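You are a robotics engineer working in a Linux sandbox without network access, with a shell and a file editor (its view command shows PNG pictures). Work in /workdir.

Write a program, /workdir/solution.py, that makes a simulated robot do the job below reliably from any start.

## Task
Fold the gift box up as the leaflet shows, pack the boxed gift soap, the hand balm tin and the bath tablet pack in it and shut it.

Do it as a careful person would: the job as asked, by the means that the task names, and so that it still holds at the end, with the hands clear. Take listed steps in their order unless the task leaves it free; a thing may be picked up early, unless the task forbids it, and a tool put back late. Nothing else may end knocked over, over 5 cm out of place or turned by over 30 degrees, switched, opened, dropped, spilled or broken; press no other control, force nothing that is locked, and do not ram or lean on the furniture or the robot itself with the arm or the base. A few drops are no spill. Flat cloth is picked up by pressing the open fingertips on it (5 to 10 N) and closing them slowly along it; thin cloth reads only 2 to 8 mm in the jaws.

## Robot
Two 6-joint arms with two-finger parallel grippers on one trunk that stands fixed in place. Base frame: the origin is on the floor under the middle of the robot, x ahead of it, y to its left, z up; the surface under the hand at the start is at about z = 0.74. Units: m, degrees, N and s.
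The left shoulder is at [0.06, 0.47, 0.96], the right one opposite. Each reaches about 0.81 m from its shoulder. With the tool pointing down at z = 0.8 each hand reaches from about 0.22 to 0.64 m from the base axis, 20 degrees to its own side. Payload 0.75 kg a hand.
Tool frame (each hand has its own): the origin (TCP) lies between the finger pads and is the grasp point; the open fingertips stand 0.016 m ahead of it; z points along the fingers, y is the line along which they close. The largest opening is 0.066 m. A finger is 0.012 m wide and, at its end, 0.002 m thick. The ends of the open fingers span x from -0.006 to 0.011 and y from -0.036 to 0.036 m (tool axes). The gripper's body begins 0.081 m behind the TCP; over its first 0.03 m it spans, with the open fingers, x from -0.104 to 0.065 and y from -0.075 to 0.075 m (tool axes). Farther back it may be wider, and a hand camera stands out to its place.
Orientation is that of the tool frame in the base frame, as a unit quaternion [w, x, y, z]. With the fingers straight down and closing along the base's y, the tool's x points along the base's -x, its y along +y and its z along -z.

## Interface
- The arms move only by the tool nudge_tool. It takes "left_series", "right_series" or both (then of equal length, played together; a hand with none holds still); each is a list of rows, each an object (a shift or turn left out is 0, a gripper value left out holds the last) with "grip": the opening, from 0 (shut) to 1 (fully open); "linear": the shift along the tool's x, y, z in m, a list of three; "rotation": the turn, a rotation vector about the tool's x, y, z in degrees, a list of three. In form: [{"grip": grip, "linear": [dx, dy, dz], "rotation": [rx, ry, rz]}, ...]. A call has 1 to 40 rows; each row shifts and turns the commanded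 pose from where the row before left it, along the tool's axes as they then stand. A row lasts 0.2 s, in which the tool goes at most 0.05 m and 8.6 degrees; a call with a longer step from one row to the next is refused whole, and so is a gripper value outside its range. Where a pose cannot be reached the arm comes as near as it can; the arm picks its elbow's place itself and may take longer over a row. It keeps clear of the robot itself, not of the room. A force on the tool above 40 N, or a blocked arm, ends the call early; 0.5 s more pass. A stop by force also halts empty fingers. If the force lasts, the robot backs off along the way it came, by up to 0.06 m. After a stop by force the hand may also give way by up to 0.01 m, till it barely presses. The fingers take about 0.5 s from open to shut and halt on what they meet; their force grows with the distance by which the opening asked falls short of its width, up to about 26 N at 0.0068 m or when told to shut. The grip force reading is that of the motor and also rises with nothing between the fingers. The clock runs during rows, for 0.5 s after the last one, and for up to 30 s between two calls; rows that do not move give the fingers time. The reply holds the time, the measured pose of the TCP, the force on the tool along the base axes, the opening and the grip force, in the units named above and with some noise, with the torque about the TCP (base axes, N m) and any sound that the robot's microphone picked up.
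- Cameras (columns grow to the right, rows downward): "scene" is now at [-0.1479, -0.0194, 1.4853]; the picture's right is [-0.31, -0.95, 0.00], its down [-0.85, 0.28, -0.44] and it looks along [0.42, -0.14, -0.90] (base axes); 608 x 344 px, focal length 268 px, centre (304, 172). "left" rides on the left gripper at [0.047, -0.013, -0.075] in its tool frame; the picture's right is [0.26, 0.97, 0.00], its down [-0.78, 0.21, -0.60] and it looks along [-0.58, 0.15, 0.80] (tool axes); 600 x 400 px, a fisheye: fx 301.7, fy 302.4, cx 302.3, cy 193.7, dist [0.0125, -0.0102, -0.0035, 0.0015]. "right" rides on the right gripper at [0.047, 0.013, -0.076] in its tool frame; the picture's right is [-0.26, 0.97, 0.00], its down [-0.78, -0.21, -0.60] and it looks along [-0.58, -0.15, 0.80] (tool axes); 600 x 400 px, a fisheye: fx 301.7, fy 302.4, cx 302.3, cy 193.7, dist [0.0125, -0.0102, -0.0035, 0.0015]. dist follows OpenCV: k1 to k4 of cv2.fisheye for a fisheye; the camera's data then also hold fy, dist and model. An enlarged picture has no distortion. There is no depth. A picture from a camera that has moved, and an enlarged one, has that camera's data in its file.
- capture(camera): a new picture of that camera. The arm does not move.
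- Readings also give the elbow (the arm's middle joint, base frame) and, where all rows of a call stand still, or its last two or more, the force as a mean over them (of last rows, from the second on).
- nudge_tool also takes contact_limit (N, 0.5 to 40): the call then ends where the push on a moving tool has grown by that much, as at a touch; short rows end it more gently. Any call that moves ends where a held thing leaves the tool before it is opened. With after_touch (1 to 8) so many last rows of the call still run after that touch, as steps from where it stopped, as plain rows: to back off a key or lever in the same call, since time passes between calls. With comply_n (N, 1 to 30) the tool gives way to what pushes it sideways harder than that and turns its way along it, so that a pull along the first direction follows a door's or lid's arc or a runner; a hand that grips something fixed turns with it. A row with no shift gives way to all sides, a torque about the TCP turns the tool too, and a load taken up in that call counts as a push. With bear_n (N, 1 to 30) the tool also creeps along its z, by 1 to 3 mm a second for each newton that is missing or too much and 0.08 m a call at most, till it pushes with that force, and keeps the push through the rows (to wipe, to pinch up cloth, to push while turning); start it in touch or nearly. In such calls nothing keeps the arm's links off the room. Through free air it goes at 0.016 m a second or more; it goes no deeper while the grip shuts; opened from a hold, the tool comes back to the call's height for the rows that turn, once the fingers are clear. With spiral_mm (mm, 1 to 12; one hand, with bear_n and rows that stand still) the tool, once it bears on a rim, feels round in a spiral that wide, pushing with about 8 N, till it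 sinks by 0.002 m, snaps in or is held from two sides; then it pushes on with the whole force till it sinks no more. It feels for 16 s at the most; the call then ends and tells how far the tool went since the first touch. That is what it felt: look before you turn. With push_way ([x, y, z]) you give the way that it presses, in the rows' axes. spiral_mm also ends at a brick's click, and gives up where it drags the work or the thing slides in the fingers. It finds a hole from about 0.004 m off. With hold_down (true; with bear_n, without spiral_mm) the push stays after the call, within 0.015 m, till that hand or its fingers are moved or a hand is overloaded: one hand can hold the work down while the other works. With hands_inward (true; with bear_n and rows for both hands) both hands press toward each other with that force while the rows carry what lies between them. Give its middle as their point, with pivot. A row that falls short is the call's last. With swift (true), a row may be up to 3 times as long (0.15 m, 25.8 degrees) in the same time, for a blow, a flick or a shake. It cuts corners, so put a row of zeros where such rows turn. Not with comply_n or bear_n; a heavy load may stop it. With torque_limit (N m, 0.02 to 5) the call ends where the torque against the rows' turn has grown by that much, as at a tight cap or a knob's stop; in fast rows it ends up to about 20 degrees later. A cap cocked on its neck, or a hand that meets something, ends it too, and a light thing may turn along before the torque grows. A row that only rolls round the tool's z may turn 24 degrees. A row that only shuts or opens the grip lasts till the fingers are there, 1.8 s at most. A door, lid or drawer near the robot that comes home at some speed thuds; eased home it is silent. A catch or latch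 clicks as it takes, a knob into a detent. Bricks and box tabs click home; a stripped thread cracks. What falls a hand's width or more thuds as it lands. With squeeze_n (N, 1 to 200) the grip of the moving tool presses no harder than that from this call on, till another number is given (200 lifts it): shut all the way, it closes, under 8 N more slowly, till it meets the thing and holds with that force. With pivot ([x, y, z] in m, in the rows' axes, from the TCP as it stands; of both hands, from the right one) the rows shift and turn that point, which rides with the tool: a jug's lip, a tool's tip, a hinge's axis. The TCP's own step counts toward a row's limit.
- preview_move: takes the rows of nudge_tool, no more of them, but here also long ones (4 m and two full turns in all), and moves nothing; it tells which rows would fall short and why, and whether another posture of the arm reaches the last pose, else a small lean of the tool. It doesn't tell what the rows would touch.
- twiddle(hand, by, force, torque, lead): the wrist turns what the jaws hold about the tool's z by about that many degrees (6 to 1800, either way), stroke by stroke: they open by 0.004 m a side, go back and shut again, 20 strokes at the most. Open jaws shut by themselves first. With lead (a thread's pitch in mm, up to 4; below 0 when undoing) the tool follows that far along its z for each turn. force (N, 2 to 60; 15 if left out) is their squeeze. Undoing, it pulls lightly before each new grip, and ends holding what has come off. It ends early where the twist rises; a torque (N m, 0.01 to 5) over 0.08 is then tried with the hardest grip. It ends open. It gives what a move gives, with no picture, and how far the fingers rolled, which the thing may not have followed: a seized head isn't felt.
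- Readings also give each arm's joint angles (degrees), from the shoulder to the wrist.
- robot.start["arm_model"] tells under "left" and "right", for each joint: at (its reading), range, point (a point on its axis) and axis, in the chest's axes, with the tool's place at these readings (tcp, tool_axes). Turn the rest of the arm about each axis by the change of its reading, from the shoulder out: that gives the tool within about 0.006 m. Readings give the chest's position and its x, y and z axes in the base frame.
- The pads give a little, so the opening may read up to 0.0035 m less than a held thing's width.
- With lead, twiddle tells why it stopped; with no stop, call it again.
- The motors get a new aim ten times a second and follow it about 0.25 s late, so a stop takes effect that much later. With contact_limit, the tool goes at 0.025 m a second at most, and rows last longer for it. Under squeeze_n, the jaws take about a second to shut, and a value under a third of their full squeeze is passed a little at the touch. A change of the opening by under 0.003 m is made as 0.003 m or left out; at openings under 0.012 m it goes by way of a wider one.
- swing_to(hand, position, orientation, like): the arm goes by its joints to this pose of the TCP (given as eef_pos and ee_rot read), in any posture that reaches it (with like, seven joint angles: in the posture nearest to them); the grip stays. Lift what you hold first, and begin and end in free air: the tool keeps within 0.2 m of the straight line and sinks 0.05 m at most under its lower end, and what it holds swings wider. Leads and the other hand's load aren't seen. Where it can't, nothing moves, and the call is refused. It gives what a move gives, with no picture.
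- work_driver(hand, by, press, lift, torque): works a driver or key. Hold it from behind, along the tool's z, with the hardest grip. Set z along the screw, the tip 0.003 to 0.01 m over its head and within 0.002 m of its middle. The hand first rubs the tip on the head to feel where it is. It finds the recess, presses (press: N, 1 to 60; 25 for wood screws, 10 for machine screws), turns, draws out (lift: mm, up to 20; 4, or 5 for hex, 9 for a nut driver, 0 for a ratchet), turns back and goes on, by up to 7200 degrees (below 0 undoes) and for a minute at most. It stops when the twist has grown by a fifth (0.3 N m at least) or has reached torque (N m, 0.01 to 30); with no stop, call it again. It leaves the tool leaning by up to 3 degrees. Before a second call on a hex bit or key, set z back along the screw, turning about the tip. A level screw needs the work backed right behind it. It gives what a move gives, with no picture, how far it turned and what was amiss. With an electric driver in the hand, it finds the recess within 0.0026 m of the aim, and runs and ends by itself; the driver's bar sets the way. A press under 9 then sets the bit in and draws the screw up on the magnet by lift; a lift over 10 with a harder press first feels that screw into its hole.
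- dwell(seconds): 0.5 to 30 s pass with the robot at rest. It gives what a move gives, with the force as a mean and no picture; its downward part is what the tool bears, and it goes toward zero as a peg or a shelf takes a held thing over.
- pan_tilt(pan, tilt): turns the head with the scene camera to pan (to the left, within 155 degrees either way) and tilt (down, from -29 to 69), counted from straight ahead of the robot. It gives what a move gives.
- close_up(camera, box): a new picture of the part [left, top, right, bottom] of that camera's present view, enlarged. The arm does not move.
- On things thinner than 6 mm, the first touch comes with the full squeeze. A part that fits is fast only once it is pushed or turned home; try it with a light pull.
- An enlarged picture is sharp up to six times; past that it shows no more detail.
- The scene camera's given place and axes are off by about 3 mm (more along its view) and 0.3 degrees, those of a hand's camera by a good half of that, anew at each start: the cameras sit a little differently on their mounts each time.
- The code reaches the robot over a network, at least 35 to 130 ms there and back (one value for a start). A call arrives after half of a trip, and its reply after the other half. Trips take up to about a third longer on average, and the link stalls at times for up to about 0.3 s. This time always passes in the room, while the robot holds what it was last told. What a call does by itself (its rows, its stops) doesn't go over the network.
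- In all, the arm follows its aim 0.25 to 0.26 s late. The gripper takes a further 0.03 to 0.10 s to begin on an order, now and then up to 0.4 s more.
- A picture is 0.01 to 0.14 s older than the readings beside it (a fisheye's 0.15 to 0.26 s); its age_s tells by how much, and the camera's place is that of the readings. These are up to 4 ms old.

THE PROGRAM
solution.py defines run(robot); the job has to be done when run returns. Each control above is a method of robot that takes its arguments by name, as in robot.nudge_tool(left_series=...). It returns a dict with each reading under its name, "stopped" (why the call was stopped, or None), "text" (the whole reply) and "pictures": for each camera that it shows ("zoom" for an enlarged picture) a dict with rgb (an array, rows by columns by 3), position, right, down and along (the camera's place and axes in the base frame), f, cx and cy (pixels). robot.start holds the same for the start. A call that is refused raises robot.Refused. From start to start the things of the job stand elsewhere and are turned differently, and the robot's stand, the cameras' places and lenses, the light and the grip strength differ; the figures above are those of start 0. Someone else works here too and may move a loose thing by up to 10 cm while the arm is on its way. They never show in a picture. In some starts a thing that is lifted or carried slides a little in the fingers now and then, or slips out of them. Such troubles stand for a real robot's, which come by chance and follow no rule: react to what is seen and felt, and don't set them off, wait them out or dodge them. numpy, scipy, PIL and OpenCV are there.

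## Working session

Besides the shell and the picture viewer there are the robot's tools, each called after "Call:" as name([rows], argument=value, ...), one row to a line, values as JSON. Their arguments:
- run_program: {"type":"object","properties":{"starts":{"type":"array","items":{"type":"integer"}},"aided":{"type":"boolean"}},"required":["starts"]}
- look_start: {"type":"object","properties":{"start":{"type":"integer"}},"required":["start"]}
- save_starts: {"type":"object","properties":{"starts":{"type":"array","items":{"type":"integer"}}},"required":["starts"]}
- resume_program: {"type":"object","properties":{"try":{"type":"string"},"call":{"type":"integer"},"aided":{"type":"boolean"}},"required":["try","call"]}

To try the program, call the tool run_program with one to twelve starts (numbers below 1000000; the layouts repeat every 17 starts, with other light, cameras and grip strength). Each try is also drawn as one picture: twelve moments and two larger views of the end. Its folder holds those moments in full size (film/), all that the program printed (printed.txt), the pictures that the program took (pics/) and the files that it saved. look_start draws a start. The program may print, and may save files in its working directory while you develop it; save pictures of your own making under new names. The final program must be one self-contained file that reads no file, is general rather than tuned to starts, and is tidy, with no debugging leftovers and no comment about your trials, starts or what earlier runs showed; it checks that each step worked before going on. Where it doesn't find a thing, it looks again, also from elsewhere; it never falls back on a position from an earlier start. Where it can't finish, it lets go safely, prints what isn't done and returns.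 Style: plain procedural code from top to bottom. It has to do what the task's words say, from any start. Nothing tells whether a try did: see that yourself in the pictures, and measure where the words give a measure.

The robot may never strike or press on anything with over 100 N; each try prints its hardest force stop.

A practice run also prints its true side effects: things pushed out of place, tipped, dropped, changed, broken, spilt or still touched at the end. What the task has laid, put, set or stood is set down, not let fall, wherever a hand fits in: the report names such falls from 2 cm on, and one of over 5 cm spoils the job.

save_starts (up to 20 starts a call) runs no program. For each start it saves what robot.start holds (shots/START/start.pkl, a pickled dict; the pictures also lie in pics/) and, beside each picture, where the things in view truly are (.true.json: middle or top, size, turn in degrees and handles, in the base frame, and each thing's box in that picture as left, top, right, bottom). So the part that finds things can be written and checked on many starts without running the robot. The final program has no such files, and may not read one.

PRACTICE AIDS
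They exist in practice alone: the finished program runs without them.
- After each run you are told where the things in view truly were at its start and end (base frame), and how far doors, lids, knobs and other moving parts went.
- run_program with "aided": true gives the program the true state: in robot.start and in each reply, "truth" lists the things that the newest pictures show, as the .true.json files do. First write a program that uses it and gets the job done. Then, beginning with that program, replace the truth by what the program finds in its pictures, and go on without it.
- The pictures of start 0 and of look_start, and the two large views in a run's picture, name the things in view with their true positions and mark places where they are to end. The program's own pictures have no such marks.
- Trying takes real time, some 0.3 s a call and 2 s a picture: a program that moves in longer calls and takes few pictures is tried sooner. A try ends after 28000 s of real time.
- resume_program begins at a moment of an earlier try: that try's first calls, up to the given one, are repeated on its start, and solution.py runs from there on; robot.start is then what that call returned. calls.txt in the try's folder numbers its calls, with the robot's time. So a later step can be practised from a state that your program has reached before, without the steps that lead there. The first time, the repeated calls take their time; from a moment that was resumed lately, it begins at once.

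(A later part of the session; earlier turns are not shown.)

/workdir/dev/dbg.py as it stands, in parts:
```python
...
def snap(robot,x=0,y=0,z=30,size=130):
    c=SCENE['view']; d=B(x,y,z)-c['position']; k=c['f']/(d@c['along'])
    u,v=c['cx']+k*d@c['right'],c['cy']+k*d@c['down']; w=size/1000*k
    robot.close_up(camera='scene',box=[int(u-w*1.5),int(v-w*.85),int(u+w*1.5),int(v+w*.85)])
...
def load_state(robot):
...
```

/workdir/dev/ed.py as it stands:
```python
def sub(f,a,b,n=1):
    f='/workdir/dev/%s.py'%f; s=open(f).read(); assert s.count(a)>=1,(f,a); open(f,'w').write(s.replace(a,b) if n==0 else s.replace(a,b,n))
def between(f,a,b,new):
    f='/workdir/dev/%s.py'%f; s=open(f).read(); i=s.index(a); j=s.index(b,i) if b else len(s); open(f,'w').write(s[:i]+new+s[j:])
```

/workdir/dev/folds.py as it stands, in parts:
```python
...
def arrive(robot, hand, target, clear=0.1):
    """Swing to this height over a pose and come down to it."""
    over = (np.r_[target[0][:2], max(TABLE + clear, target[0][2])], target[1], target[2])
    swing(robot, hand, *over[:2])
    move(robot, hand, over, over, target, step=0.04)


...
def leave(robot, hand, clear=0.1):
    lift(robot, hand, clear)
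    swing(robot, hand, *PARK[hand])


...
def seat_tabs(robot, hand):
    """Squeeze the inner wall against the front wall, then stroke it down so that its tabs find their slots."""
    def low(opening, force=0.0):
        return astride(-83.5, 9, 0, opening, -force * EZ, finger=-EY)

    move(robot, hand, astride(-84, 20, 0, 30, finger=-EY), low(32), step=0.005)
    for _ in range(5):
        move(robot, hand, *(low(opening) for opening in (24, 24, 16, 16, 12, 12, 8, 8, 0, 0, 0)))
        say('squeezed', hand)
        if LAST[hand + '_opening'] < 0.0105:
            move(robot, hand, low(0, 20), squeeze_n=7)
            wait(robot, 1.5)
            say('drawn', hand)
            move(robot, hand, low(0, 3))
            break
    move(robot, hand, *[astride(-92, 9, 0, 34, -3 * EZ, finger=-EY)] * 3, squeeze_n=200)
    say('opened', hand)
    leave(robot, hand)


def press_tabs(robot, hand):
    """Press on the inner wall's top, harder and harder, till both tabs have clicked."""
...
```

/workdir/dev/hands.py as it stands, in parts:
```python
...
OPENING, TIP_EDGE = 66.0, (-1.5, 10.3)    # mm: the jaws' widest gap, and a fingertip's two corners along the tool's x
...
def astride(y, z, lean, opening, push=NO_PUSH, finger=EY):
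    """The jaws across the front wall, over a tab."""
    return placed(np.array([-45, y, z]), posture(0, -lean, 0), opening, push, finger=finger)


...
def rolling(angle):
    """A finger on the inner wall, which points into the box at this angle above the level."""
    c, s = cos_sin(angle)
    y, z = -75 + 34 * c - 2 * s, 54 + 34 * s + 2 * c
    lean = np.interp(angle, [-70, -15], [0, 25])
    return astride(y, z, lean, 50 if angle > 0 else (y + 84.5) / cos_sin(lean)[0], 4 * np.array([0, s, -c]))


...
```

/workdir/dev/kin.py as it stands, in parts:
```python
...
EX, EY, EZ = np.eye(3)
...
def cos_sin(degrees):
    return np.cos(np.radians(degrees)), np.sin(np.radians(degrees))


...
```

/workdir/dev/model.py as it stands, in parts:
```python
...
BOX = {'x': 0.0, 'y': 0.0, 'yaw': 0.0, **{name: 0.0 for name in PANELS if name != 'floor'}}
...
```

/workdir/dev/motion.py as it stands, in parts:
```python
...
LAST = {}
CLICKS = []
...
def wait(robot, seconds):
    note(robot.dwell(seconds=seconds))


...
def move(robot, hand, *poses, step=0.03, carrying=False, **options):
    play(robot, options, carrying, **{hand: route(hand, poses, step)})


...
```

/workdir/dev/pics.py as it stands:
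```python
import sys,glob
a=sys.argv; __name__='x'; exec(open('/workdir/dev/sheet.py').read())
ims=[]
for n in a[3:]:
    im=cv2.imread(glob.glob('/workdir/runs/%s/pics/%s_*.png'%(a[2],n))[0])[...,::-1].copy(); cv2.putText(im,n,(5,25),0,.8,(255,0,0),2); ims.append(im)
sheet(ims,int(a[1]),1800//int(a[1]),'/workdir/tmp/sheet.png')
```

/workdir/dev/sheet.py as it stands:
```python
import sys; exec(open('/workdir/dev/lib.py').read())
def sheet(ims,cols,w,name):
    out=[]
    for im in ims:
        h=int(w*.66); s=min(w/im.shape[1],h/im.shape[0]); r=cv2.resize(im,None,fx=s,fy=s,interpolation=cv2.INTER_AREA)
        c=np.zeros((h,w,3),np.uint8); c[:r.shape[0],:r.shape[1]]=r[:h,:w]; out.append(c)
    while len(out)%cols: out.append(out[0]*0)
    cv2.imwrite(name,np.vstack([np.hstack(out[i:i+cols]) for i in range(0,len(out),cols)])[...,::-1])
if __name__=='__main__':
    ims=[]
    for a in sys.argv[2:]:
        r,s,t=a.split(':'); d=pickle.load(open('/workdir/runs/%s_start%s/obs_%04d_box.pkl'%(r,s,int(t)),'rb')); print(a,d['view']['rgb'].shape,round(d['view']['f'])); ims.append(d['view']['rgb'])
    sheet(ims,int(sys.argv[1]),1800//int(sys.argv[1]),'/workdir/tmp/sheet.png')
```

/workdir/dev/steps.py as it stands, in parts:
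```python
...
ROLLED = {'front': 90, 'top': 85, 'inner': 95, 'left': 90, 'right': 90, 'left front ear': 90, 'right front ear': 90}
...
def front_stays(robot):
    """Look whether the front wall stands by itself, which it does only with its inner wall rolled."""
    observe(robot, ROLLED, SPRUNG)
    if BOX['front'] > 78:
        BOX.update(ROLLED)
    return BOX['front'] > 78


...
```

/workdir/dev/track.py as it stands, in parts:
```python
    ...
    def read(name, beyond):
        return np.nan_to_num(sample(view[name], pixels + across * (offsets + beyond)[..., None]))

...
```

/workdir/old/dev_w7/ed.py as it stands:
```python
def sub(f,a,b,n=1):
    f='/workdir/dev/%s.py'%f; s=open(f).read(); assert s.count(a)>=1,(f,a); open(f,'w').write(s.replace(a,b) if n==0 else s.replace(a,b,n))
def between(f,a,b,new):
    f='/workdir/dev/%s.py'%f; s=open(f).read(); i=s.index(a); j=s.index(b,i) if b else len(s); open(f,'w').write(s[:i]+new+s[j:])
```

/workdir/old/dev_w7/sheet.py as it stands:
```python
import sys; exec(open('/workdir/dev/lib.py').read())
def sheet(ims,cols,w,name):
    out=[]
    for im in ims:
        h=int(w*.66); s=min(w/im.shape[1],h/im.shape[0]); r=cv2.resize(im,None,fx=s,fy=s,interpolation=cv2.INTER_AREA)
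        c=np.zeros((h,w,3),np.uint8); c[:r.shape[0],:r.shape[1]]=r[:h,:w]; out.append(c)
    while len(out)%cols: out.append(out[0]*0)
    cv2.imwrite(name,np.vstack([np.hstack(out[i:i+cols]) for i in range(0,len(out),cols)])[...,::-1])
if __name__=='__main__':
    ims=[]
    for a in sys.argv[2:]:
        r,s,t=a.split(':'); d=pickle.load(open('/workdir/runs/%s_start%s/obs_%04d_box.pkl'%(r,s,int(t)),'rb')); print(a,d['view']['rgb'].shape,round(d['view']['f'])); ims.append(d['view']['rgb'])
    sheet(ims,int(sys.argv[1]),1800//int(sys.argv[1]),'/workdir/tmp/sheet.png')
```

```bash
cd /workdir && python3 dev/pics.py 2 runs/074_start112 437 438 453 454; grep -n "front\|pushed\|rolled\|squeezed\|drawn\|opened\|pressed\|click" runs/073_start112/out.txt | cut -c1-200 | head -40; for r in runs/07[01]* runs/069* runs/073_start108; do echo $r; grep "squeezed\|drawn\|opened" $r/out.txt | cut -c1-130; done | head -80
```

```text
39:rolled t=184.8 l(103,51,9) e(-2,5,0) f(18,0,-1) o66 box=370,114,1 y3 t0 R=7
50:rolled t=275.4 l(-101,47,6) e(4,1,1) f(-15,10,6) o66 box=412,61,1 y-7 t0 L=6
100:==== folding the front wall 614.2
101:folding the front wall t=614.2 
105:rolled t=636.9 r(-52,-161,10) e(2,0,0) f(-9,-15,3) o66 T=1 F=2
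108:pushed t=654.1 r(-41,-107,78) e(-1,2,1) f(-4,-9,1) o50 I=3 T=4 R=87 lf=89 F=88 rf=89
109:rolled t=659.4 r(-40,-73,26) e(1,3,5) f(3,10,-1) o20 T=96 I=64 F=89 R=90
110:squeezed t=663.9 r(-39,-78,14) e(2,5,5) f(4,10,-2) o8 I=110 F=90 T=71
111:  !! heard: click, click
112:drawn t=668.0 r(-43,-79,6) e(-2,4,-3) f(2,9,7) o9 box=396,70,1 y-1 t0 I=100 T=80
113:opened t=670.8 r(-42,-76,5) e(-1,-2,-4) f(-6,-12,2) o34 I=99
115:pressed 16 t=687.5 r(-30,-77,56) e(0,-1,0) f(1,0,19) o20 T=90 I=89
122:rolled t=716.6 l(-9,298,6) e(2,0,1) f(-7,8,5) o66 box=397,70,1 y-1 t0 D=1
161:pressed 16 t=939.3 r(-30,-76,56) e(0,-1,0) f(-2,-4,19) o20 
188:pushed t=1047.4 l(0,-16,141) e(0,0,1) f(-9,11,-1) o50 r(-2,-81,54) e(-2,-1,-1) f(-5,-7,13) o50 box=334,-23,1 y-8 t0 D=49
192:pressed t=1075.2 l(0,83,41) e(0,-3,0) f(-2,3,1) o50 r(3,-79,63) e(-1,0,-1) f(-4,-8,0) o46 box=334,-30,1 y-8 t0 P=93 D=86
193:pressed t=1076.2 l(0,83,41) e(0,-3,0) f(-2,1,0) o50 r(2,-78,54) e(-2,1,-1) f(1,2,4) o46 B=89 P=89 D=91
194:pressed t=1077.3 l(0,83,41) e(0,-3,0) f(-2,3,0) o50 r(2,-79,48) e(-3,0,-1) f(0,0,7) o46 P=87 D=93
runs/070_start46
squeezed t=578.0 r(-37,-79,16) e(3,4,7) f(4,6,1) o8 box=406,71,1 y-1 t0 I=110 T=70
drawn t=581.5 r(-37,-79,15) e(3,4,6) f(5,8,14) o8 I=106 T=74
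opened t=584.0 r(-43,-75,7) e(-2,-1,-2) f(-6,-10,3) o34 I=103 T=76
runs/070_start47
squeezed t=559.5 r(-36,-78,13) e(4,5,4) f(6,13,0) o8 box=385,39,1 y-5 t0 I=110 F=90 T=70
drawn t=563.0 r(-36,-78,12) e(4,5,3) f(6,12,8) o9 I=101 T=79
opened t=565.8 r(-41,-76,6) e(-1,-2,-3) f(-4,-9,2) o34 I=99
runs/070_start48
squeezed t=673.8 r(-37,-78,15) e(4,5,6) f(7,13,0) o8 I=110 F=90 T=71
drawn t=677.8 r(-39,-78,9) e(2,5,0) f(6,12,9) o9 I=100 T=81
opened t=680.5 r(-41,-78,6) e(0,-4,-3) f(-7,-12,2) o34 box=398,71,1 y-1 t0 I=98
runs/070_start49
squeezed t=680.9 r(-37,-75,16) e(4,8,7) f(6,15,-2) o16 box=386,54,1 y-5 t0 I=91 F=89 T=78
squeezed t=684.2 r(-38,-79,14) e(3,4,5) f(3,7,-2) o8 I=110 F=90 T=70
drawn t=687.8 r(-38,-79,12) e(2,4,3) f(4,10,12) o9 I=100 T=80
opened t=690.4 r(-41,-75,5) e(0,0,-4) f(-4,-10,3) o34 I=99
runs/070_start50
squeezed t=525.7 r(-38,-73,16) e(2,10,7) f(8,17,-1) o18 I=87 T=80
squeezed t=529.0 r(-39,-78,13) e(2,5,4) f(5,9,-2) o8 F=90 I=110 T=70
drawn t=532.9 r(-40,-78,10) e(0,5,1) f(5,11,9) o9 I=100 T=81
opened t=535.5 r(-42,-77,7) e(-1,-3,-2) f(-7,-13,2) o34 I=98
runs/070_start56
squeezed t=567.6 r(-37,-78,14) e(3,5,5) f(4,7,-1) o8 box=384,39,1 y0 t0 F=90 I=110 T=71
drawn t=571.5 r(-38,-79,12) e(3,4,3) f(6,11,8) o9 box=384,38,1 y0 t0 I=100 T=81
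opened t=574.1 r(-40,-77,7) e(0,-3,-2) f(-4,-8,2) o34 box=383,37,1 y0 t0 I=98
runs/070_start59
squeezed t=570.4 r(-36,-78,15) e(4,5,6) f(5,8,0) o8 box=399,76,1 y-1 t0 I=110 F=90 T=71
drawn t=573.8 r(-36,-78,14) e(4,5,5) f(8,13,14) o8 I=106 T=75
opened t=576.4 r(-43,-76,4) e(-2,-1,-5) f(-6,-10,2) o34 box=399,75,1 y-1 t0 I=103 T=76
runs/070_start61
squeezed t=636.3 r(-38,-77,14) e(2,6,5) f(7,14,-1) o8 I=110 F=90 T=70
drawn t=639.8 r(-39,-77,14) e(2,6,5) f(9,17,12) o9 I=106 T=74
opened t=642.3 r(-43,-76,5) e(-2,-2,-4) f(-6,-12,2) o34 box=396,70,1 y-2 t0 I=103 T=76
runs/071_start59
runs/069_start44
runs/073_start108
squeezed t=635.6 r(-36,-76,15) e(4,7,6) f(9,15,-1) o17 box=400,75,1 y0 t0 I=89 T=79
squeezed t=639.0 r(-38,-80,13) e(2,3,4) f(1,1,-1) o8 I=110 T=70
drawn t=642.5 r(-39,-80,13) e(2,3,4) f(5,9,14) o9 I=106 T=75
opened t=645.2 r(-43,-77,5) e(-2,-2,-4) f(-6,-10,3) o34 I=103 T=76Traceback (most recent call last):
  File "/workdir/dev/pics.py", line 5, in <module>
    im=cv2.imread(glob.glob('/workdir/runs/%s/pics/%s_*.png'%(a[2],n))[0])[...,::-1].copy(); cv2.putText(im,n,(5,25),0,.8,(255,0,0),2); ims.append(im)
                  ~~~~~~~~~~~~~~~~~~~~~~~~~~~~~~~~~~~~~~~~~~~~~~~~~~~~^^^
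IndexError: list index out of range
```

View /workdir/tmp/sheet.png

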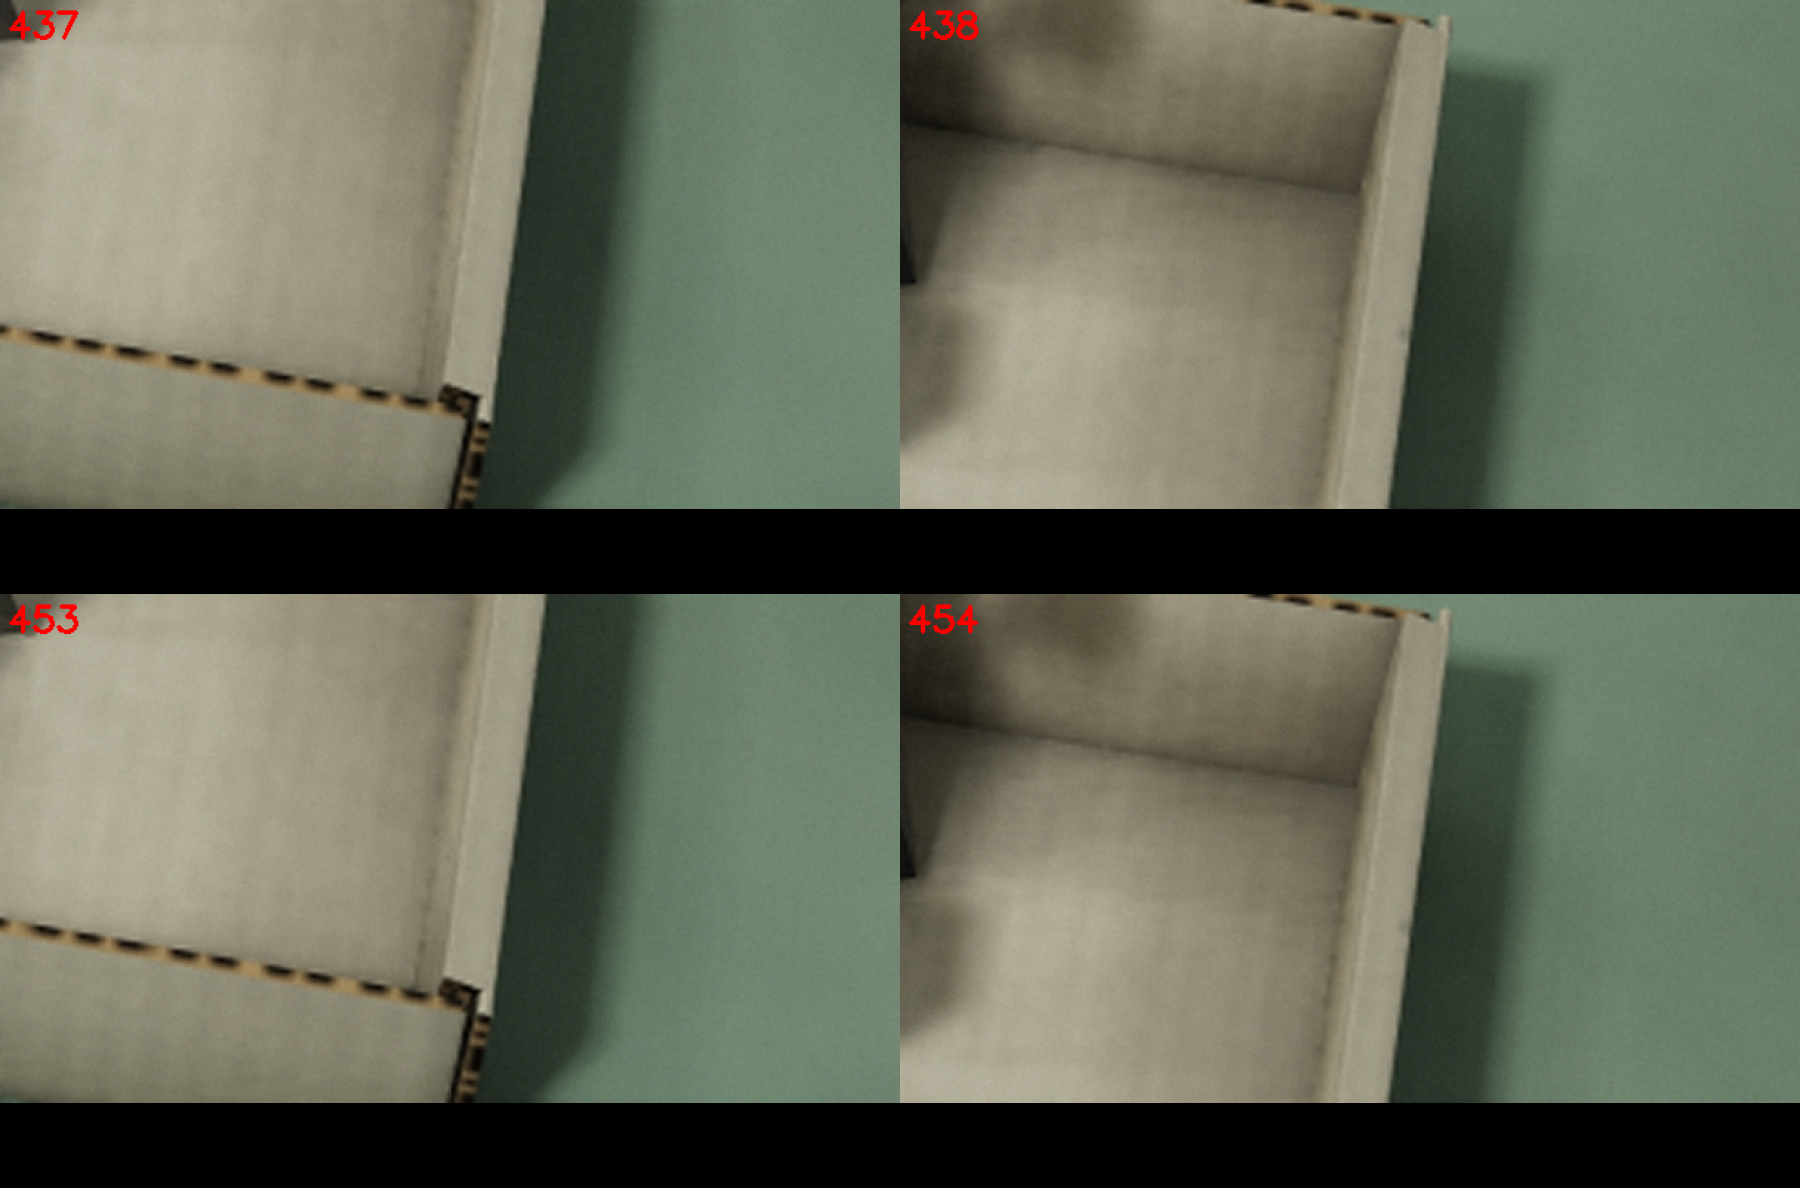

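```bash
cd /workdir && for r in runs/070* runs/073_start108; do echo $r; awk '/folding the front wall/,/raising the back/' $r/out.txt | grep "drawn\|click\|pressed" | cut -c1-110; done
cat > dev/x_t.py <<'E'
def run(robot):
    load_state(robot); ANG.clear()
    front_stays(robot)
    hand='right'
    def low(opening, force=0.0):
        return astride(-83.5, 9, 0, opening, -force * EZ, finger=-EY)
    arrive(robot, hand, astride(-92, 70, 0, 40, finger=-EY))
    move(robot, hand, astride(-92, 25, 0, 40, finger=-EY), step=0.012)
    say('down',hand)
    move(robot, hand, astride(-84, 20, 0, 30, finger=-EY), low(32), step=0.005)
    say('low',hand)
    move(robot, hand, *(low(opening) for opening in (24, 24, 16, 16, 12, 12, 8, 8, 0, 0, 0)))
    say('squeezed', hand)
    for force in (20,26,32,38):
        move(robot, hand, low(0, force), squeeze_n=7)
        wait(robot, 1.5)
        say('drawn %d'%force, hand)
        if len(CLICKS)>=2: break
    move(robot, hand, low(0, 3))
    move(robot, hand, *[astride(-92, 9, 0, 34, -3 * EZ, finger=-EY)] * 3, squeeze_n=200)
    say('opened', hand)
    leave(robot, hand)
    front_stays(robot)
    press_tabs(robot,'right')
    front_stays(robot); log(ANG)
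E
./mk x_t run=073_start112 t=674.5
```

```text
runs/070_start46
drawn t=581.5 r(-37,-79,15) e(3,4,6) f(5,8,14) o8 I=106 T=74
  !! heard: click, click
pressed 16 t=600.5 r(-30,-77,54) e(0,-1,-2) f(-1,-2,18) o19 T=90 I=89
runs/070_start47
drawn t=563.0 r(-36,-78,12) e(4,5,3) f(6,12,8) o9 I=101 T=79
  !! heard: click, click
pressed 16 t=580.7 r(-31,-76,54) e(-1,0,-2) f(0,2,18) o20 T=90 I=90
runs/070_start48
  !! heard: click, click
drawn t=677.8 r(-39,-78,9) e(2,5,0) f(6,12,9) o9 I=100 T=81
pressed 16 t=698.2 r(-29,-76,56) e(1,-1,0) f(2,0,16) o20 T=90 I=89
runs/070_start49
  !! heard: click, click
drawn t=687.8 r(-38,-79,12) e(2,4,3) f(4,10,12) o9 I=100 T=80
pressed 16 t=708.0 r(-30,-77,55) e(0,-2,-1) f(-1,0,17) o20 T=90 I=90
runs/070_start50
  !! heard: click, click
drawn t=532.9 r(-40,-78,10) e(0,5,1) f(5,11,9) o9 I=100 T=81
pressed 16 t=551.2 r(-32,-75,57) e(-2,0,1) f(0,-3,17) o20 T=89 I=90
runs/070_start56
  !! heard: click, click
drawn t=571.5 r(-38,-79,12) e(3,4,3) f(6,11,8) o9 box=384,38,1 y0 t0 I=100 T=81
pressed 16 t=589.8 r(-31,-76,57) e(-1,0,1) f(-1,-3,21) o20 T=91 I=88
runs/070_start59
drawn t=573.8 r(-36,-78,14) e(4,5,5) f(8,13,14) o8 I=106 T=75
  !! heard: click, click
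pressed 16 t=592.6 r(-32,-75,55) e(-2,0,-1) f(5,6,17) o20 T=90 I=89
runs/070_start61
drawn t=639.8 r(-39,-77,14) e(2,6,5) f(9,17,12) o9 I=106 T=74
  !! heard: click, click
pressed 16 t=658.2 r(-32,-74,56) e(-2,1,0) f(4,5,19) o19 T=90 I=89
runs/073_start108
drawn t=642.5 r(-39,-80,13) e(2,3,4) f(5,9,14) o9 I=106 T=75
  !! heard: click, click
pressed 16 t=663.0 r(-31,-74,52) e(-1,2,-4) f(3,4,16) o20 T=89 I=90
  NEAR before low {'hands': '-4(-11,8,99)'}
  NEAR before squeezed {'hands': '-4(-11,4,99)'}
dry ok: calls 25 drags None time 38 cpu 0
resume 073_start112 call [('386', 's')] 674.8
```

Call:
resume_program(try="072_start112", call=384, aided=true)

```text
start 112: the program ran to its end; ended at 712 s after 28 calls; force stops 0; side effects: gift is still touched; picture: runs/075_start112/film.png
truly, at the start (base frame, m): gift box middle [0.414, 0.246, 0.741], turned 1.0 degrees; boxed gift soap middle [0.27, -0.099, 0.751], turned 109.0 degrees; gift box inside top [0.414, 0.248, 0.743], turned 1.0 degrees; hand balm tin middle [0.509, -0.038, 0.75], turned -21.0 degrees; bath tablet pack middle [0.425, -0.127, 0.75], turned 17.0 degrees; gift box front wall middle [0.415, 0.138, 0.741], turned to -0.0 degrees (shut 90.0, open 0.0); gift box left side middle [0.301, 0.244, 0.741], turned to -0.0 degrees (shut 90.0, open 0.0); gift box wall top middle [0.416, 0.108, 0.741], turned to -0.0 degrees (shut 90.0, open 0.0); gift box left front ear middle [0.302, 0.137, 0.741], turned to -0.0 degrees (shut 90.0, open 0.0); gift box back wall middle [0.412, 0.354, 0.741], turned to -0.0 degrees (shut 90.0, open 0.0); gift box right side middle [0.527, 0.247, 0.741], turned to -0.0 degrees (shut 90.0, open 0.0); gift box inner wall middle [0.416, 0.078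, 0.741], turned to -0.0 degrees (shut 90.0, open 0.0); gift box right front ear middle [0.528, 0.14, 0.741], turned to -0.0 degrees (shut 90.0, open 0.0); gift box left back ear middle [0.299, 0.352, 0.741], turned to 0.0 degrees (shut 90.0, open 0.0); gift box right back ear middle [0.525, 0.355, 0.741], turned to 0.0 degrees (shut 90.0, open 0.0); leaflet middle [0.694, 0.2, 0.873], turned -96.0 degrees
truly, at the end (base frame, m): gift box middle [0.378, 0.03, 0.741], turned -3.0 degrees; boxed gift soap middle [0.287, -0.314, 0.751], turned 109.0 degrees; gift box inside top [0.378, 0.032, 0.743], turned -3.0 degrees; hand balm tin middle [0.487, -0.314, 0.75], turned -21.0 degrees; bath tablet pack middle [0.391, -0.234, 0.75], turned 15.0 degrees; gift box right side middle [0.464, 0.025, 0.768], turned to 90.3 degrees (shut 90.0, open 0.0); gift box right back ear middle [0.439, 0.108, 0.768], turned to 83.7 degrees (shut 90.0, open 0.0); gift box back wall middle [0.383, 0.138, 0.741], turned to 0.0 degrees (shut 90.0, open 0.0); gift box inner wall middle [0.374, -0.045, 0.769], turned to 90.4 degrees (shut 90.0, open 0.0); gift box left back ear middle [0.325, 0.114, 0.768], turned to 85.2 degrees (shut 90.0, open 0.0); gift box right front ear middle [0.43, -0.051, 0.768], turned to 89.6 degrees (shut 90.0, open 0.0); gift box front wall middle [0.373, -0.052, 0.768], turned to 89.5 degrees (shut 90.0, open 0.0); gift box wall top middle [0.373, -0.048, 0.795], turned to 88.8 degrees (shut 90.0, open 0.0); gift box left side middle [0.291, 0.035, 0.768], turned to 90.0 degrees (shut 90.0, open 0.0); gift box lid middle [0.389, 0.241, 0.741], turned to -0.0 degrees (shut 90.0, open 0.0); gift box right lid wing middle [0.491, 0.239, 0.742], turned to 0.1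 degrees (shut 90.0, open 0.0)
truly, parts that move: gift box front wall turns from 90 (shut) to 0 (open) degrees: -0 at the start, -0 to 90.1 on the way, 89.5 at the end; gift box left side turns from 90 (shut) to 0 (open) degrees: -0 at the start, -0 to 90 on the way, 90 at the end; gift box wall top turns from 90 (shut) to 0 (open) degrees: -0 at the start, -0 to 88.8 on the way, 88.8 at the end; gift box left front ear turns from 90 (shut) to 0 (open) degrees: -0 at the start, -0 to -0 on the way, -0 at the end; gift box back wall turns from 90 (shut) to 0 (open) degrees: -0 at the start, -0 to -0 on the way, 0 at the end; gift box right side turns from 90 (shut) to 0 (open) degrees: -0 at the start, -0 to 90.3 on the way, 90.3 at the end; gift box inner wall turns from 90 (shut) to 0 (open) degrees: -0 at the start, -0 to 110.5 on the way, 90.4 at the end; gift box right front ear turns from 90 (shut) to 0 (open) degrees: -0 at the start, -0 to 89.7 on the way, 89.6 at the end
```

```bash
cd /workdir && cut -c1-160 runs/075_start112/out.txt
```

```text
  !! 4.86 times; it has an f, cx and cy of its own
OBS t=663.6 @(380,36,-3) 234 0.93  moved(-17,-39,-2) | err(1,1,0) I=109 T=70
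OBS t=663.6 @(380,36,-3) 226 0.98 R:92 rf:94 moved(0,0,0) | err(1,1,0) rf?94/90 
down t=673.6 r(-44,-69,27) e(-4,2,2) f(1,2,2) o40 
low t=675.3 r(-41,-67,10) e(-1,0,1) f(-5,-11,3) o30 
squeezed t=678.2 r(-41,-78,6) e(0,5,-3) f(8,16,-1) o9 I=110
drawn 20 t=681.7 r(-41,-78,6) e(-1,5,-3) f(8,16,5) o9 I=107 T=73
drawn 26 t=685.0 r(-42,-79,5) e(-1,4,-4) f(7,13,9) o9 I=102 T=78
  !! heard: click, click
drawn 32 t=688.3 r(-42,-79,4) e(-2,4,-5) f(4,10,16) o9 box=378,32,1 y-3 t0 I=100 T=80
opened t=691.4 r(-45,-75,5) e(-4,-1,-4) f(-5,-9,2) o34 box=378,30,1 y-3 t0 I=99
OBS t=695.1 @(379,34,-3) 227 0.98 R:92 moved(-1,-2,0) | err(1,0,0) 
pressed 16 t=707.1 r(-30,-76,56) e(0,-1,0) f(0,-1,17) o20 T=89 I=90
OBS t=711.6 @(379,34,-3) 228 0.98  moved(0,0,0) | err(1,0,0) 
{'box': ([0.378, 0.03, 0.741], -3.0, 0), 'right side': 90.3, 'right back ear': 83.7, 'inner wall': 90.5, 'left back ear': 85.2, 'right front ear': 89.6, 'front 
```

```bash
cd /workdir && python3 - <<'E'
exec(open('dev/ed.py').read())
sub('folds','''            move(robot, hand, low(0, 20), squeeze_n=7)
            wait(robot, 1.5)
            say('drawn', hand)
            move(robot, hand, low(0, 3))
''','''            for force in (20, 26, 32):
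                if len(CLICKS) < 2 and np.linalg.norm(LAST[hand + '_contact_force']) < 31:
                    move(robot, hand, low(0, force), squeeze_n=7)
                    wait(robot, 1.5)
                    say('drawn', hand)
            move(robot, hand, low(0, 3))
''')
E
cat > dev/x_t.py <<'E'
def run(robot):
    load_state(robot); ANG.clear()
    front_stays(robot); front_stays(robot); log(ANG)
    hand='right'
    snap(robot,0,-90,25,80)
    arrive(robot, hand, astride(-140, 32, 35, OPENING, finger=-EY), 0.13)
    say('arrived', hand); snap(robot,0,-90,25,80)
    for y in (-125,-110,-95,-84):
        move(robot, hand, astride(y, 36, 35, OPENING, finger=-EY), step=0.012)
        say('pushed', hand)
    snap(robot,0,-90,25,80)
    for a in (-10,-25,-40,-55,-70,-80):
        move(robot, hand, rolling(a), step=0.008)
        say('rolled %d'%a, hand)
    snap(robot,0,-90,25,80)
    BOX.update(ROLLED)
    seat_tabs(robot,hand)
    front_stays(robot); log(ANG)
E
./mk x_t run=073_start112 t=674.5
```

```text
  NEAR before rolled -80 {'hands': '-4(-11,-1,129)'}
  NEAR before squeezed {'hands': '-4(-11,8,99)'}
dry ok: calls 29 drags None time 32 cpu 0
resume 073_start112 call [('386', 's')] 674.8
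```

Call:
resume_program(try="072_start112", call=420, aided=true)

```text
start 112: the program ran to its end; ended at 786 s after 33 calls; force stops 1, the hardest at 40 N; side effects: none; picture: runs/076_start112/film.png
truly, at the start (base frame, m): gift box middle [0.414, 0.246, 0.741], turned 1.0 degrees; boxed gift soap middle [0.27, -0.099, 0.751], turned 109.0 degrees; gift box inside top [0.414, 0.248, 0.743], turned 1.0 degrees; hand balm tin middle [0.509, -0.038, 0.75], turned -21.0 degrees; bath tablet pack middle [0.425, -0.127, 0.75], turned 17.0 degrees; gift box front wall middle [0.415, 0.138, 0.741], turned to -0.0 degrees (shut 90.0, open 0.0); gift box left side middle [0.301, 0.244, 0.741], turned to -0.0 degrees (shut 90.0, open 0.0); gift box wall top middle [0.416, 0.108, 0.741], turned to -0.0 degrees (shut 90.0, open 0.0); gift box left front ear middle [0.302, 0.137, 0.741], turned to -0.0 degrees (shut 90.0, open 0.0); gift box back wall middle [0.412, 0.354, 0.741], turned to -0.0 degrees (shut 90.0, open 0.0); gift box right side middle [0.527, 0.247, 0.741], turned to -0.0 degrees (shut 90.0, open 0.0); gift box inner wall middle [0.416, 0.078, 0.741], turned to -0.0 degrees (shut 90.0, open 0.0); gift box right front ear middle [0.528, 0.14, 0.741], turned to -0.0 degrees (shut 90.0, open 0.0); gift box left back ear middle [0.299, 0.352, 0.741], turned to 0.0 degrees (shut 90.0, open 0.0); gift box right back ear middle [0.525, 0.355, 0.741], turned to 0.0 degrees (shut 90.0, open 0.0); leaflet middle [0.694, 0.2, 0.873], turned -96.0 degrees
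truly, at the end (base frame, m): gift box middle [0.387, 0.062, 0.742], turned -3.0 degrees; boxed gift soap middle [0.287, -0.314, 0.751], turned 109.0 degrees; gift box inside top [0.387, 0.064, 0.743], turned -3.0 degrees; hand balm tin middle [0.487, -0.314, 0.75], turned -21.0 degrees; bath tablet pack middle [0.391, -0.234, 0.75], turned 15.0 degrees; gift box right side middle [0.473, 0.057, 0.768], turned to 91.4 degrees (shut 90.0, open 0.0); gift box right back ear middle [0.449, 0.143, 0.767], turned to 78.1 degrees (shut 90.0, open 0.0); gift box back wall middle [0.393, 0.171, 0.742], turned to -0.1 degrees (shut 90.0, open 0.0); gift box left back ear middle [0.335, 0.147, 0.768], turned to 84.6 degrees (shut 90.0, open 0.0); gift box right front ear middle [0.439, -0.02, 0.767], turned to 88.4 degrees (shut 90.0, open 0.0); gift box left side middle [0.301, 0.067, 0.768], turned to 91.1 degrees (shut 90.0, open 0.0); gift box front wall middle [0.381, -0.036, 0.762], turned to 51.7 degrees (shut 90.0, open 0.0); gift box inner wall middle [0.382, -0.03, 0.803], turned to 67.7 degrees (shut 90.0, open 0.0); gift box left front ear middle [0.326, -0.013, 0.767], turned to 88.2 degrees (shut 90.0, open 0.0); gift box wall top middle [0.38, -0.052, 0.787], turned to 30.8 degrees (shut 90.0, open 0.0); gift box lid middle [0.399, 0.273, 0.741], turned to 0.1 degrees (shut 90.0, open 0.0)
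truly, parts that move: gift box front wall turns from 90 (shut) to 0 (open) degrees: -0 at the start, -0 to 90.3 on the way, 51.7 at the end; gift box left side turns from 90 (shut) to 0 (open) degrees: -0 at the start, -0 to 92 on the way, 91.1 at the end; gift box wall top turns from 90 (shut) to 0 (open) degrees: -0 at the start, -0 to 70 on the way, 30.8 at the end; gift box left front ear turns from 90 (shut) to 0 (open) degrees: -0 at the start, -0 to 90.2 on the way, 88.2 at the end; gift box back wall turns from 90 (shut) to 0 (open) degrees: -0 at the start, -0.2 to 0.5 on the way, -0.1 at the end; gift box right side turns from 90 (shut) to 0 (open) degrees: -0 at the start, -0 to 92.1 on the way, 91.4 at the end; gift box inner wall turns from 90 (shut) to 0 (open) degrees: -0 at the start, -0 to 116 on the way, 67.7 at the end; gift box right front ear turns from 90 (shut) to 0 (open) degrees: -0 at the start, -0 to 108.5 on the way, 88.4 at the end
```

```bash
cd /workdir && cut -c1-260 runs/076_start112/out.txt; ls runs/076_start112/pics | grep png; python3 dev/pics.py 2 076_start112 $(ls runs/076_start112/pics | grep png | cut -c1-3 | tail -5 | head -4)
```

```text
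  !! 4.90 times; it has an f, cx and cy of its own
OBS t=738.1 @(389,70,-3) 237 0.95 F:48 R:94 moved(-7,-4,-2) | err(2,0,1) I=65 T=31
OBS t=738.1 @(389,70,-3) 240 0.95  moved(0,0,0) | err(2,0,1) 
{'box': ([0.388, 0.067, 0.741], -4.0, 0), 'right side': 91.9, 'right back ear': 83.5, 'left back ear': 84.9, 'right front ear': 88.6, 'left side': 91.4, 'front wall': 51.3, 'inner wall': 65.4, 'left front ear': 88.4, 'wall top': 30.8}
arrived t=748.0 r(-41,-113,52) e(0,0,1) f(2,1,3) o66 
pushed t=749.2 r(-41,-98,56) e(0,0,1) f(-5,-7,2) o66 F=54
pushed t=750.3 r(-41,-83,55) e(-1,0,0) f(-5,-7,2) o66 F=53
pushed t=751.4 r(-40,-70,55) e(1,-2,-1) f(-5,-10,2) o66 F=67
pushed t=752.5 r(-39,-58,55) e(2,-1,0) f(-2,-7,2) o66 lf=89 F=86 rf=90
rolled -10 t=753.9 r(-40,-66,36) e(1,-3,-3) f(-4,-7,4) o48 box=389,68,1 y-4 t0 I=78 T=43 F=74
  !! stopped in row 1 (right hand): the held thing left the tool; the commanded pose is now the measured one
rolled -25 t=756.5 r(-40,-65,35) e(1,-1,1) f(1,2,6) o44 I=98 T=27 F=78
rolled -40 t=757.9 r(-40,-66,36) e(1,0,7) f(-4,-6,9) o40 I=110 T=16 F=80
  !! stopped in row 1 (right hand): the held thing left the tool; the commanded pose is now the measured one
rolled -55 t=760.8 r(-39,-71,27) e(1,-1,2) f(-3,-1,3) o30 I=103 T=47 F=87
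rolled -70 t=762.2 r(-37,-78,23) e(4,-4,1) f(-5,-8,2) o23 box=389,62,2 y-3 t0 I=105 F=88 T=54
rolled -80 t=763.5 r(-36,-81,20) e(4,-5,0) f(4,10,-3) o18 box=390,60,2 y-3 t0 I=108 T=60
squeezed t=768.2 r(-40,-81,11) e(0,2,2) f(6,13,0) o8 box=387,64,2 y-3 t0 F=90 I=116 T=64
drawn t=772.3 r(-42,-85,7) e(-2,-2,-2) f(1,2,8) o9 box=386,60,2 y-3 t0 I=115 T=65
drawn t=775.5 r(-44,-86,3) e(-3,-3,-6) f(1,2,10) o9 box=385,58,1 y-3 t0 I=114 T=66
drawn t=778.7 r(-44,-86,3) e(-3,-3,-6) f(5,10,17) o9 
opened t=781.9 r(-41,-75,9) e(-1,0,0) f(-5,-12,2) o34 box=387,59,2 y-3 t0 I=98 F=87 T=54 rb=78
OBS t=785.7 @(388,66,-3) 244 0.96 F:49 R:93 moved(-1,-4,0) | err(2,1,0) rb?85/78 I=68 T=31
{'box': ([0.387, 0.062, 0.742], -3.0, 0), 'right side': 91.9, 'right back ear': 78.0, 'left back ear': 84.9, 'right front ear': 88.4, 'left side': 91.4, 'front wall': 51.7, 'inner wall': 67.7, 'left front ear': 88.2, 'wall top': 30.8}
473_zoom.png
475_zoom.png
476_zoom.png
477_zoom.png
480_zoom.png
485_zoom.png
494_zoom.png
508_zoom.png
```

View /workdir/tmp/sheet.png

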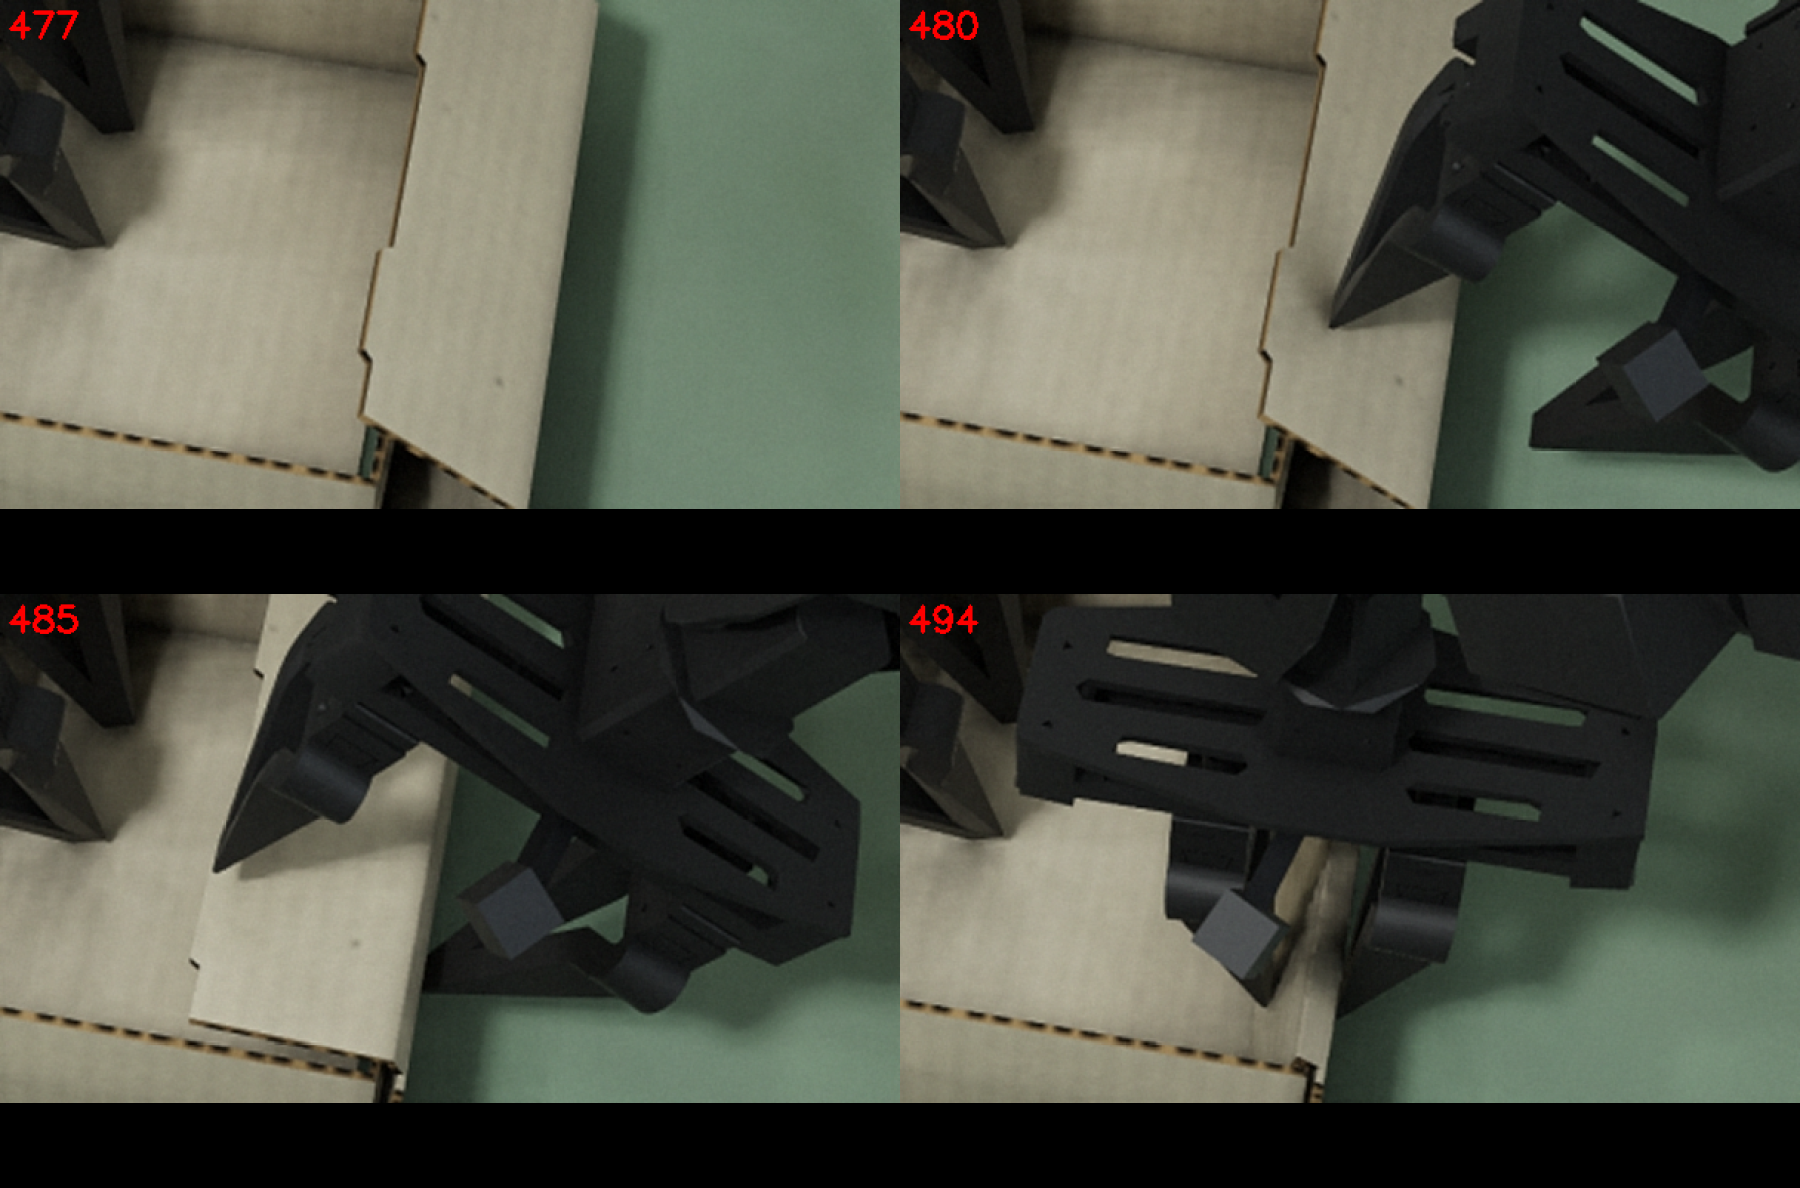

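```bash
cd /workdir && cat > dev/x_t.py <<'E'
def rerolling(angle):
    c, s = cos_sin(angle)
    y, z = -75 + 34 * c - 2 * s, 54 + 34 * s + 2 * c
    lean = np.interp(angle, [-45, -10], [0, 18])
    return astride(y, z, lean, (y + 84.5) / cos_sin(lean)[0], np.array([0, 3, -4 * c]))

def run(robot):
    load_state(robot); ANG.clear()
    front_stays(robot); front_stays(robot); log(ANG)
    hand='right'
    arrive(robot, hand, astride(-140, 32, 35, OPENING, finger=-EY), 0.13)
    move(robot, hand, astride(-84, 40, 35, OPENING, 3*EY, finger=-EY), step=0.012)
    say('pushed', hand)
    for a in (-10,-25,-40,-55,-70,-80):
        move(robot, hand, rerolling(a+7), rerolling(a), step=0.008)
        say('rolled %d'%a, hand)
    BOX.update(ROLLED)
    seat_tabs(robot,hand)
    if front_stays(robot):
        press_tabs(robot,hand)
        front_stays(robot)
E
./mk x_t run=073_start112 t=674.5
```

```text
  NEAR before rolled -80 {'hands': '-4(-11,-1,129)'}
  NEAR before squeezed {'hands': '-4(-11,8,99)'}
dry ok: calls 29 drags None time 42 cpu 0
resume 073_start112 call [('386', 's')] 674.8
```

Call:
resume_program(try="072_start112", call=420, aided=true)

```text
start 112: the program ran to its end; ended at 779 s after 24 calls; force stops 0; side effects: gift is still touched; picture: runs/077_start112/film.png
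truly, at the start (base frame, m): gift box middle [0.414, 0.246, 0.741], turned 1.0 degrees; boxed gift soap middle [0.27, -0.099, 0.751], turned 109.0 degrees; gift box inside top [0.414, 0.248, 0.743], turned 1.0 degrees; hand balm tin middle [0.509, -0.038, 0.75], turned -21.0 degrees; bath tablet pack middle [0.425, -0.127, 0.75], turned 17.0 degrees; gift box front wall middle [0.415, 0.138, 0.741], turned to -0.0 degrees (shut 90.0, open 0.0); gift box left side middle [0.301, 0.244, 0.741], turned to -0.0 degrees (shut 90.0, open 0.0); gift box wall top middle [0.416, 0.108, 0.741], turned to -0.0 degrees (shut 90.0, open 0.0); gift box left front ear middle [0.302, 0.137, 0.741], turned to -0.0 degrees (shut 90.0, open 0.0); gift box back wall middle [0.412, 0.354, 0.741], turned to -0.0 degrees (shut 90.0, open 0.0); gift box right side middle [0.527, 0.247, 0.741], turned to -0.0 degrees (shut 90.0, open 0.0); gift box inner wall middle [0.416, 0.078, 0.741], turned to -0.0 degrees (shut 90.0, open 0.0); gift box right front ear middle [0.528, 0.14, 0.741], turned to -0.0 degrees (shut 90.0, open 0.0); gift box left back ear middle [0.299, 0.352, 0.741], turned to 0.0 degrees (shut 90.0, open 0.0); gift box right back ear middle [0.525, 0.355, 0.741], turned to 0.0 degrees (shut 90.0, open 0.0); leaflet middle [0.694, 0.2, 0.873], turned -96.0 degrees
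truly, at the end (base frame, m): gift box middle [0.387, 0.063, 0.741], turned -3.0 degrees; boxed gift soap middle [0.287, -0.314, 0.751], turned 109.0 degrees; gift box inside top [0.387, 0.064, 0.743], turned -3.0 degrees; hand balm tin middle [0.487, -0.314, 0.75], turned -21.0 degrees; bath tablet pack middle [0.391, -0.234, 0.75], turned 15.0 degrees; gift box right side middle [0.473, 0.058, 0.768], turned to 91.6 degrees (shut 90.0, open 0.0); gift box right back ear middle [0.448, 0.141, 0.767], turned to 83.5 degrees (shut 90.0, open 0.0); gift box back wall middle [0.394, 0.171, 0.741], turned to 0.0 degrees (shut 90.0, open 0.0); gift box left back ear middle [0.335, 0.147, 0.768], turned to 84.9 degrees (shut 90.0, open 0.0); gift box right front ear middle [0.439, -0.02, 0.767], turned to 88.5 degrees (shut 90.0, open 0.0); gift box left side middle [0.301, 0.068, 0.768], turned to 90.9 degrees (shut 90.0, open 0.0); gift box front wall middle [0.381, -0.035, 0.762], turned to 51.7 degrees (shut 90.0, open 0.0); gift box inner wall middle [0.382, -0.03, 0.803], turned to 66.9 degrees (shut 90.0, open 0.0); gift box left front ear middle [0.326, -0.013, 0.768], turned to 88.1 degrees (shut 90.0, open 0.0); gift box wall top middle [0.381, -0.052, 0.787], turned to 30.8 degrees (shut 90.0, open 0.0); gift box lid middle [0.4, 0.274, 0.742], turned to -0.0 degrees (shut 90.0, open 0.0)
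truly, parts that move: gift box front wall turns from 90 (shut) to 0 (open) degrees: -0 at the start, -0 to 90.4 on the way, 51.7 at the end; gift box left side turns from 90 (shut) to 0 (open) degrees: -0 at the start, -0 to 91.4 on the way, 90.9 at the end; gift box wall top turns from 90 (shut) to 0 (open) degrees: -0 at the start, -0 to 69.6 on the way, 30.8 at the end; gift box left front ear turns from 90 (shut) to 0 (open) degrees: -0 at the start, -0 to 90 on the way, 88.1 at the end; gift box back wall turns from 90 (shut) to 0 (open) degrees: -0 at the start, -0 to 0.1 on the way, 0 at the end; gift box right side turns from 90 (shut) to 0 (open) degrees: -0 at the start, -0 to 91.9 on the way, 91.6 at the end; gift box inner wall turns from 90 (shut) to 0 (open) degrees: -0 at the start, -0 to 115.6 on the way, 66.9 at the end; gift box right front ear turns from 90 (shut) to 0 (open) degrees: -0 at the start, -0 to 90 on the way, 88.5 at the end
```

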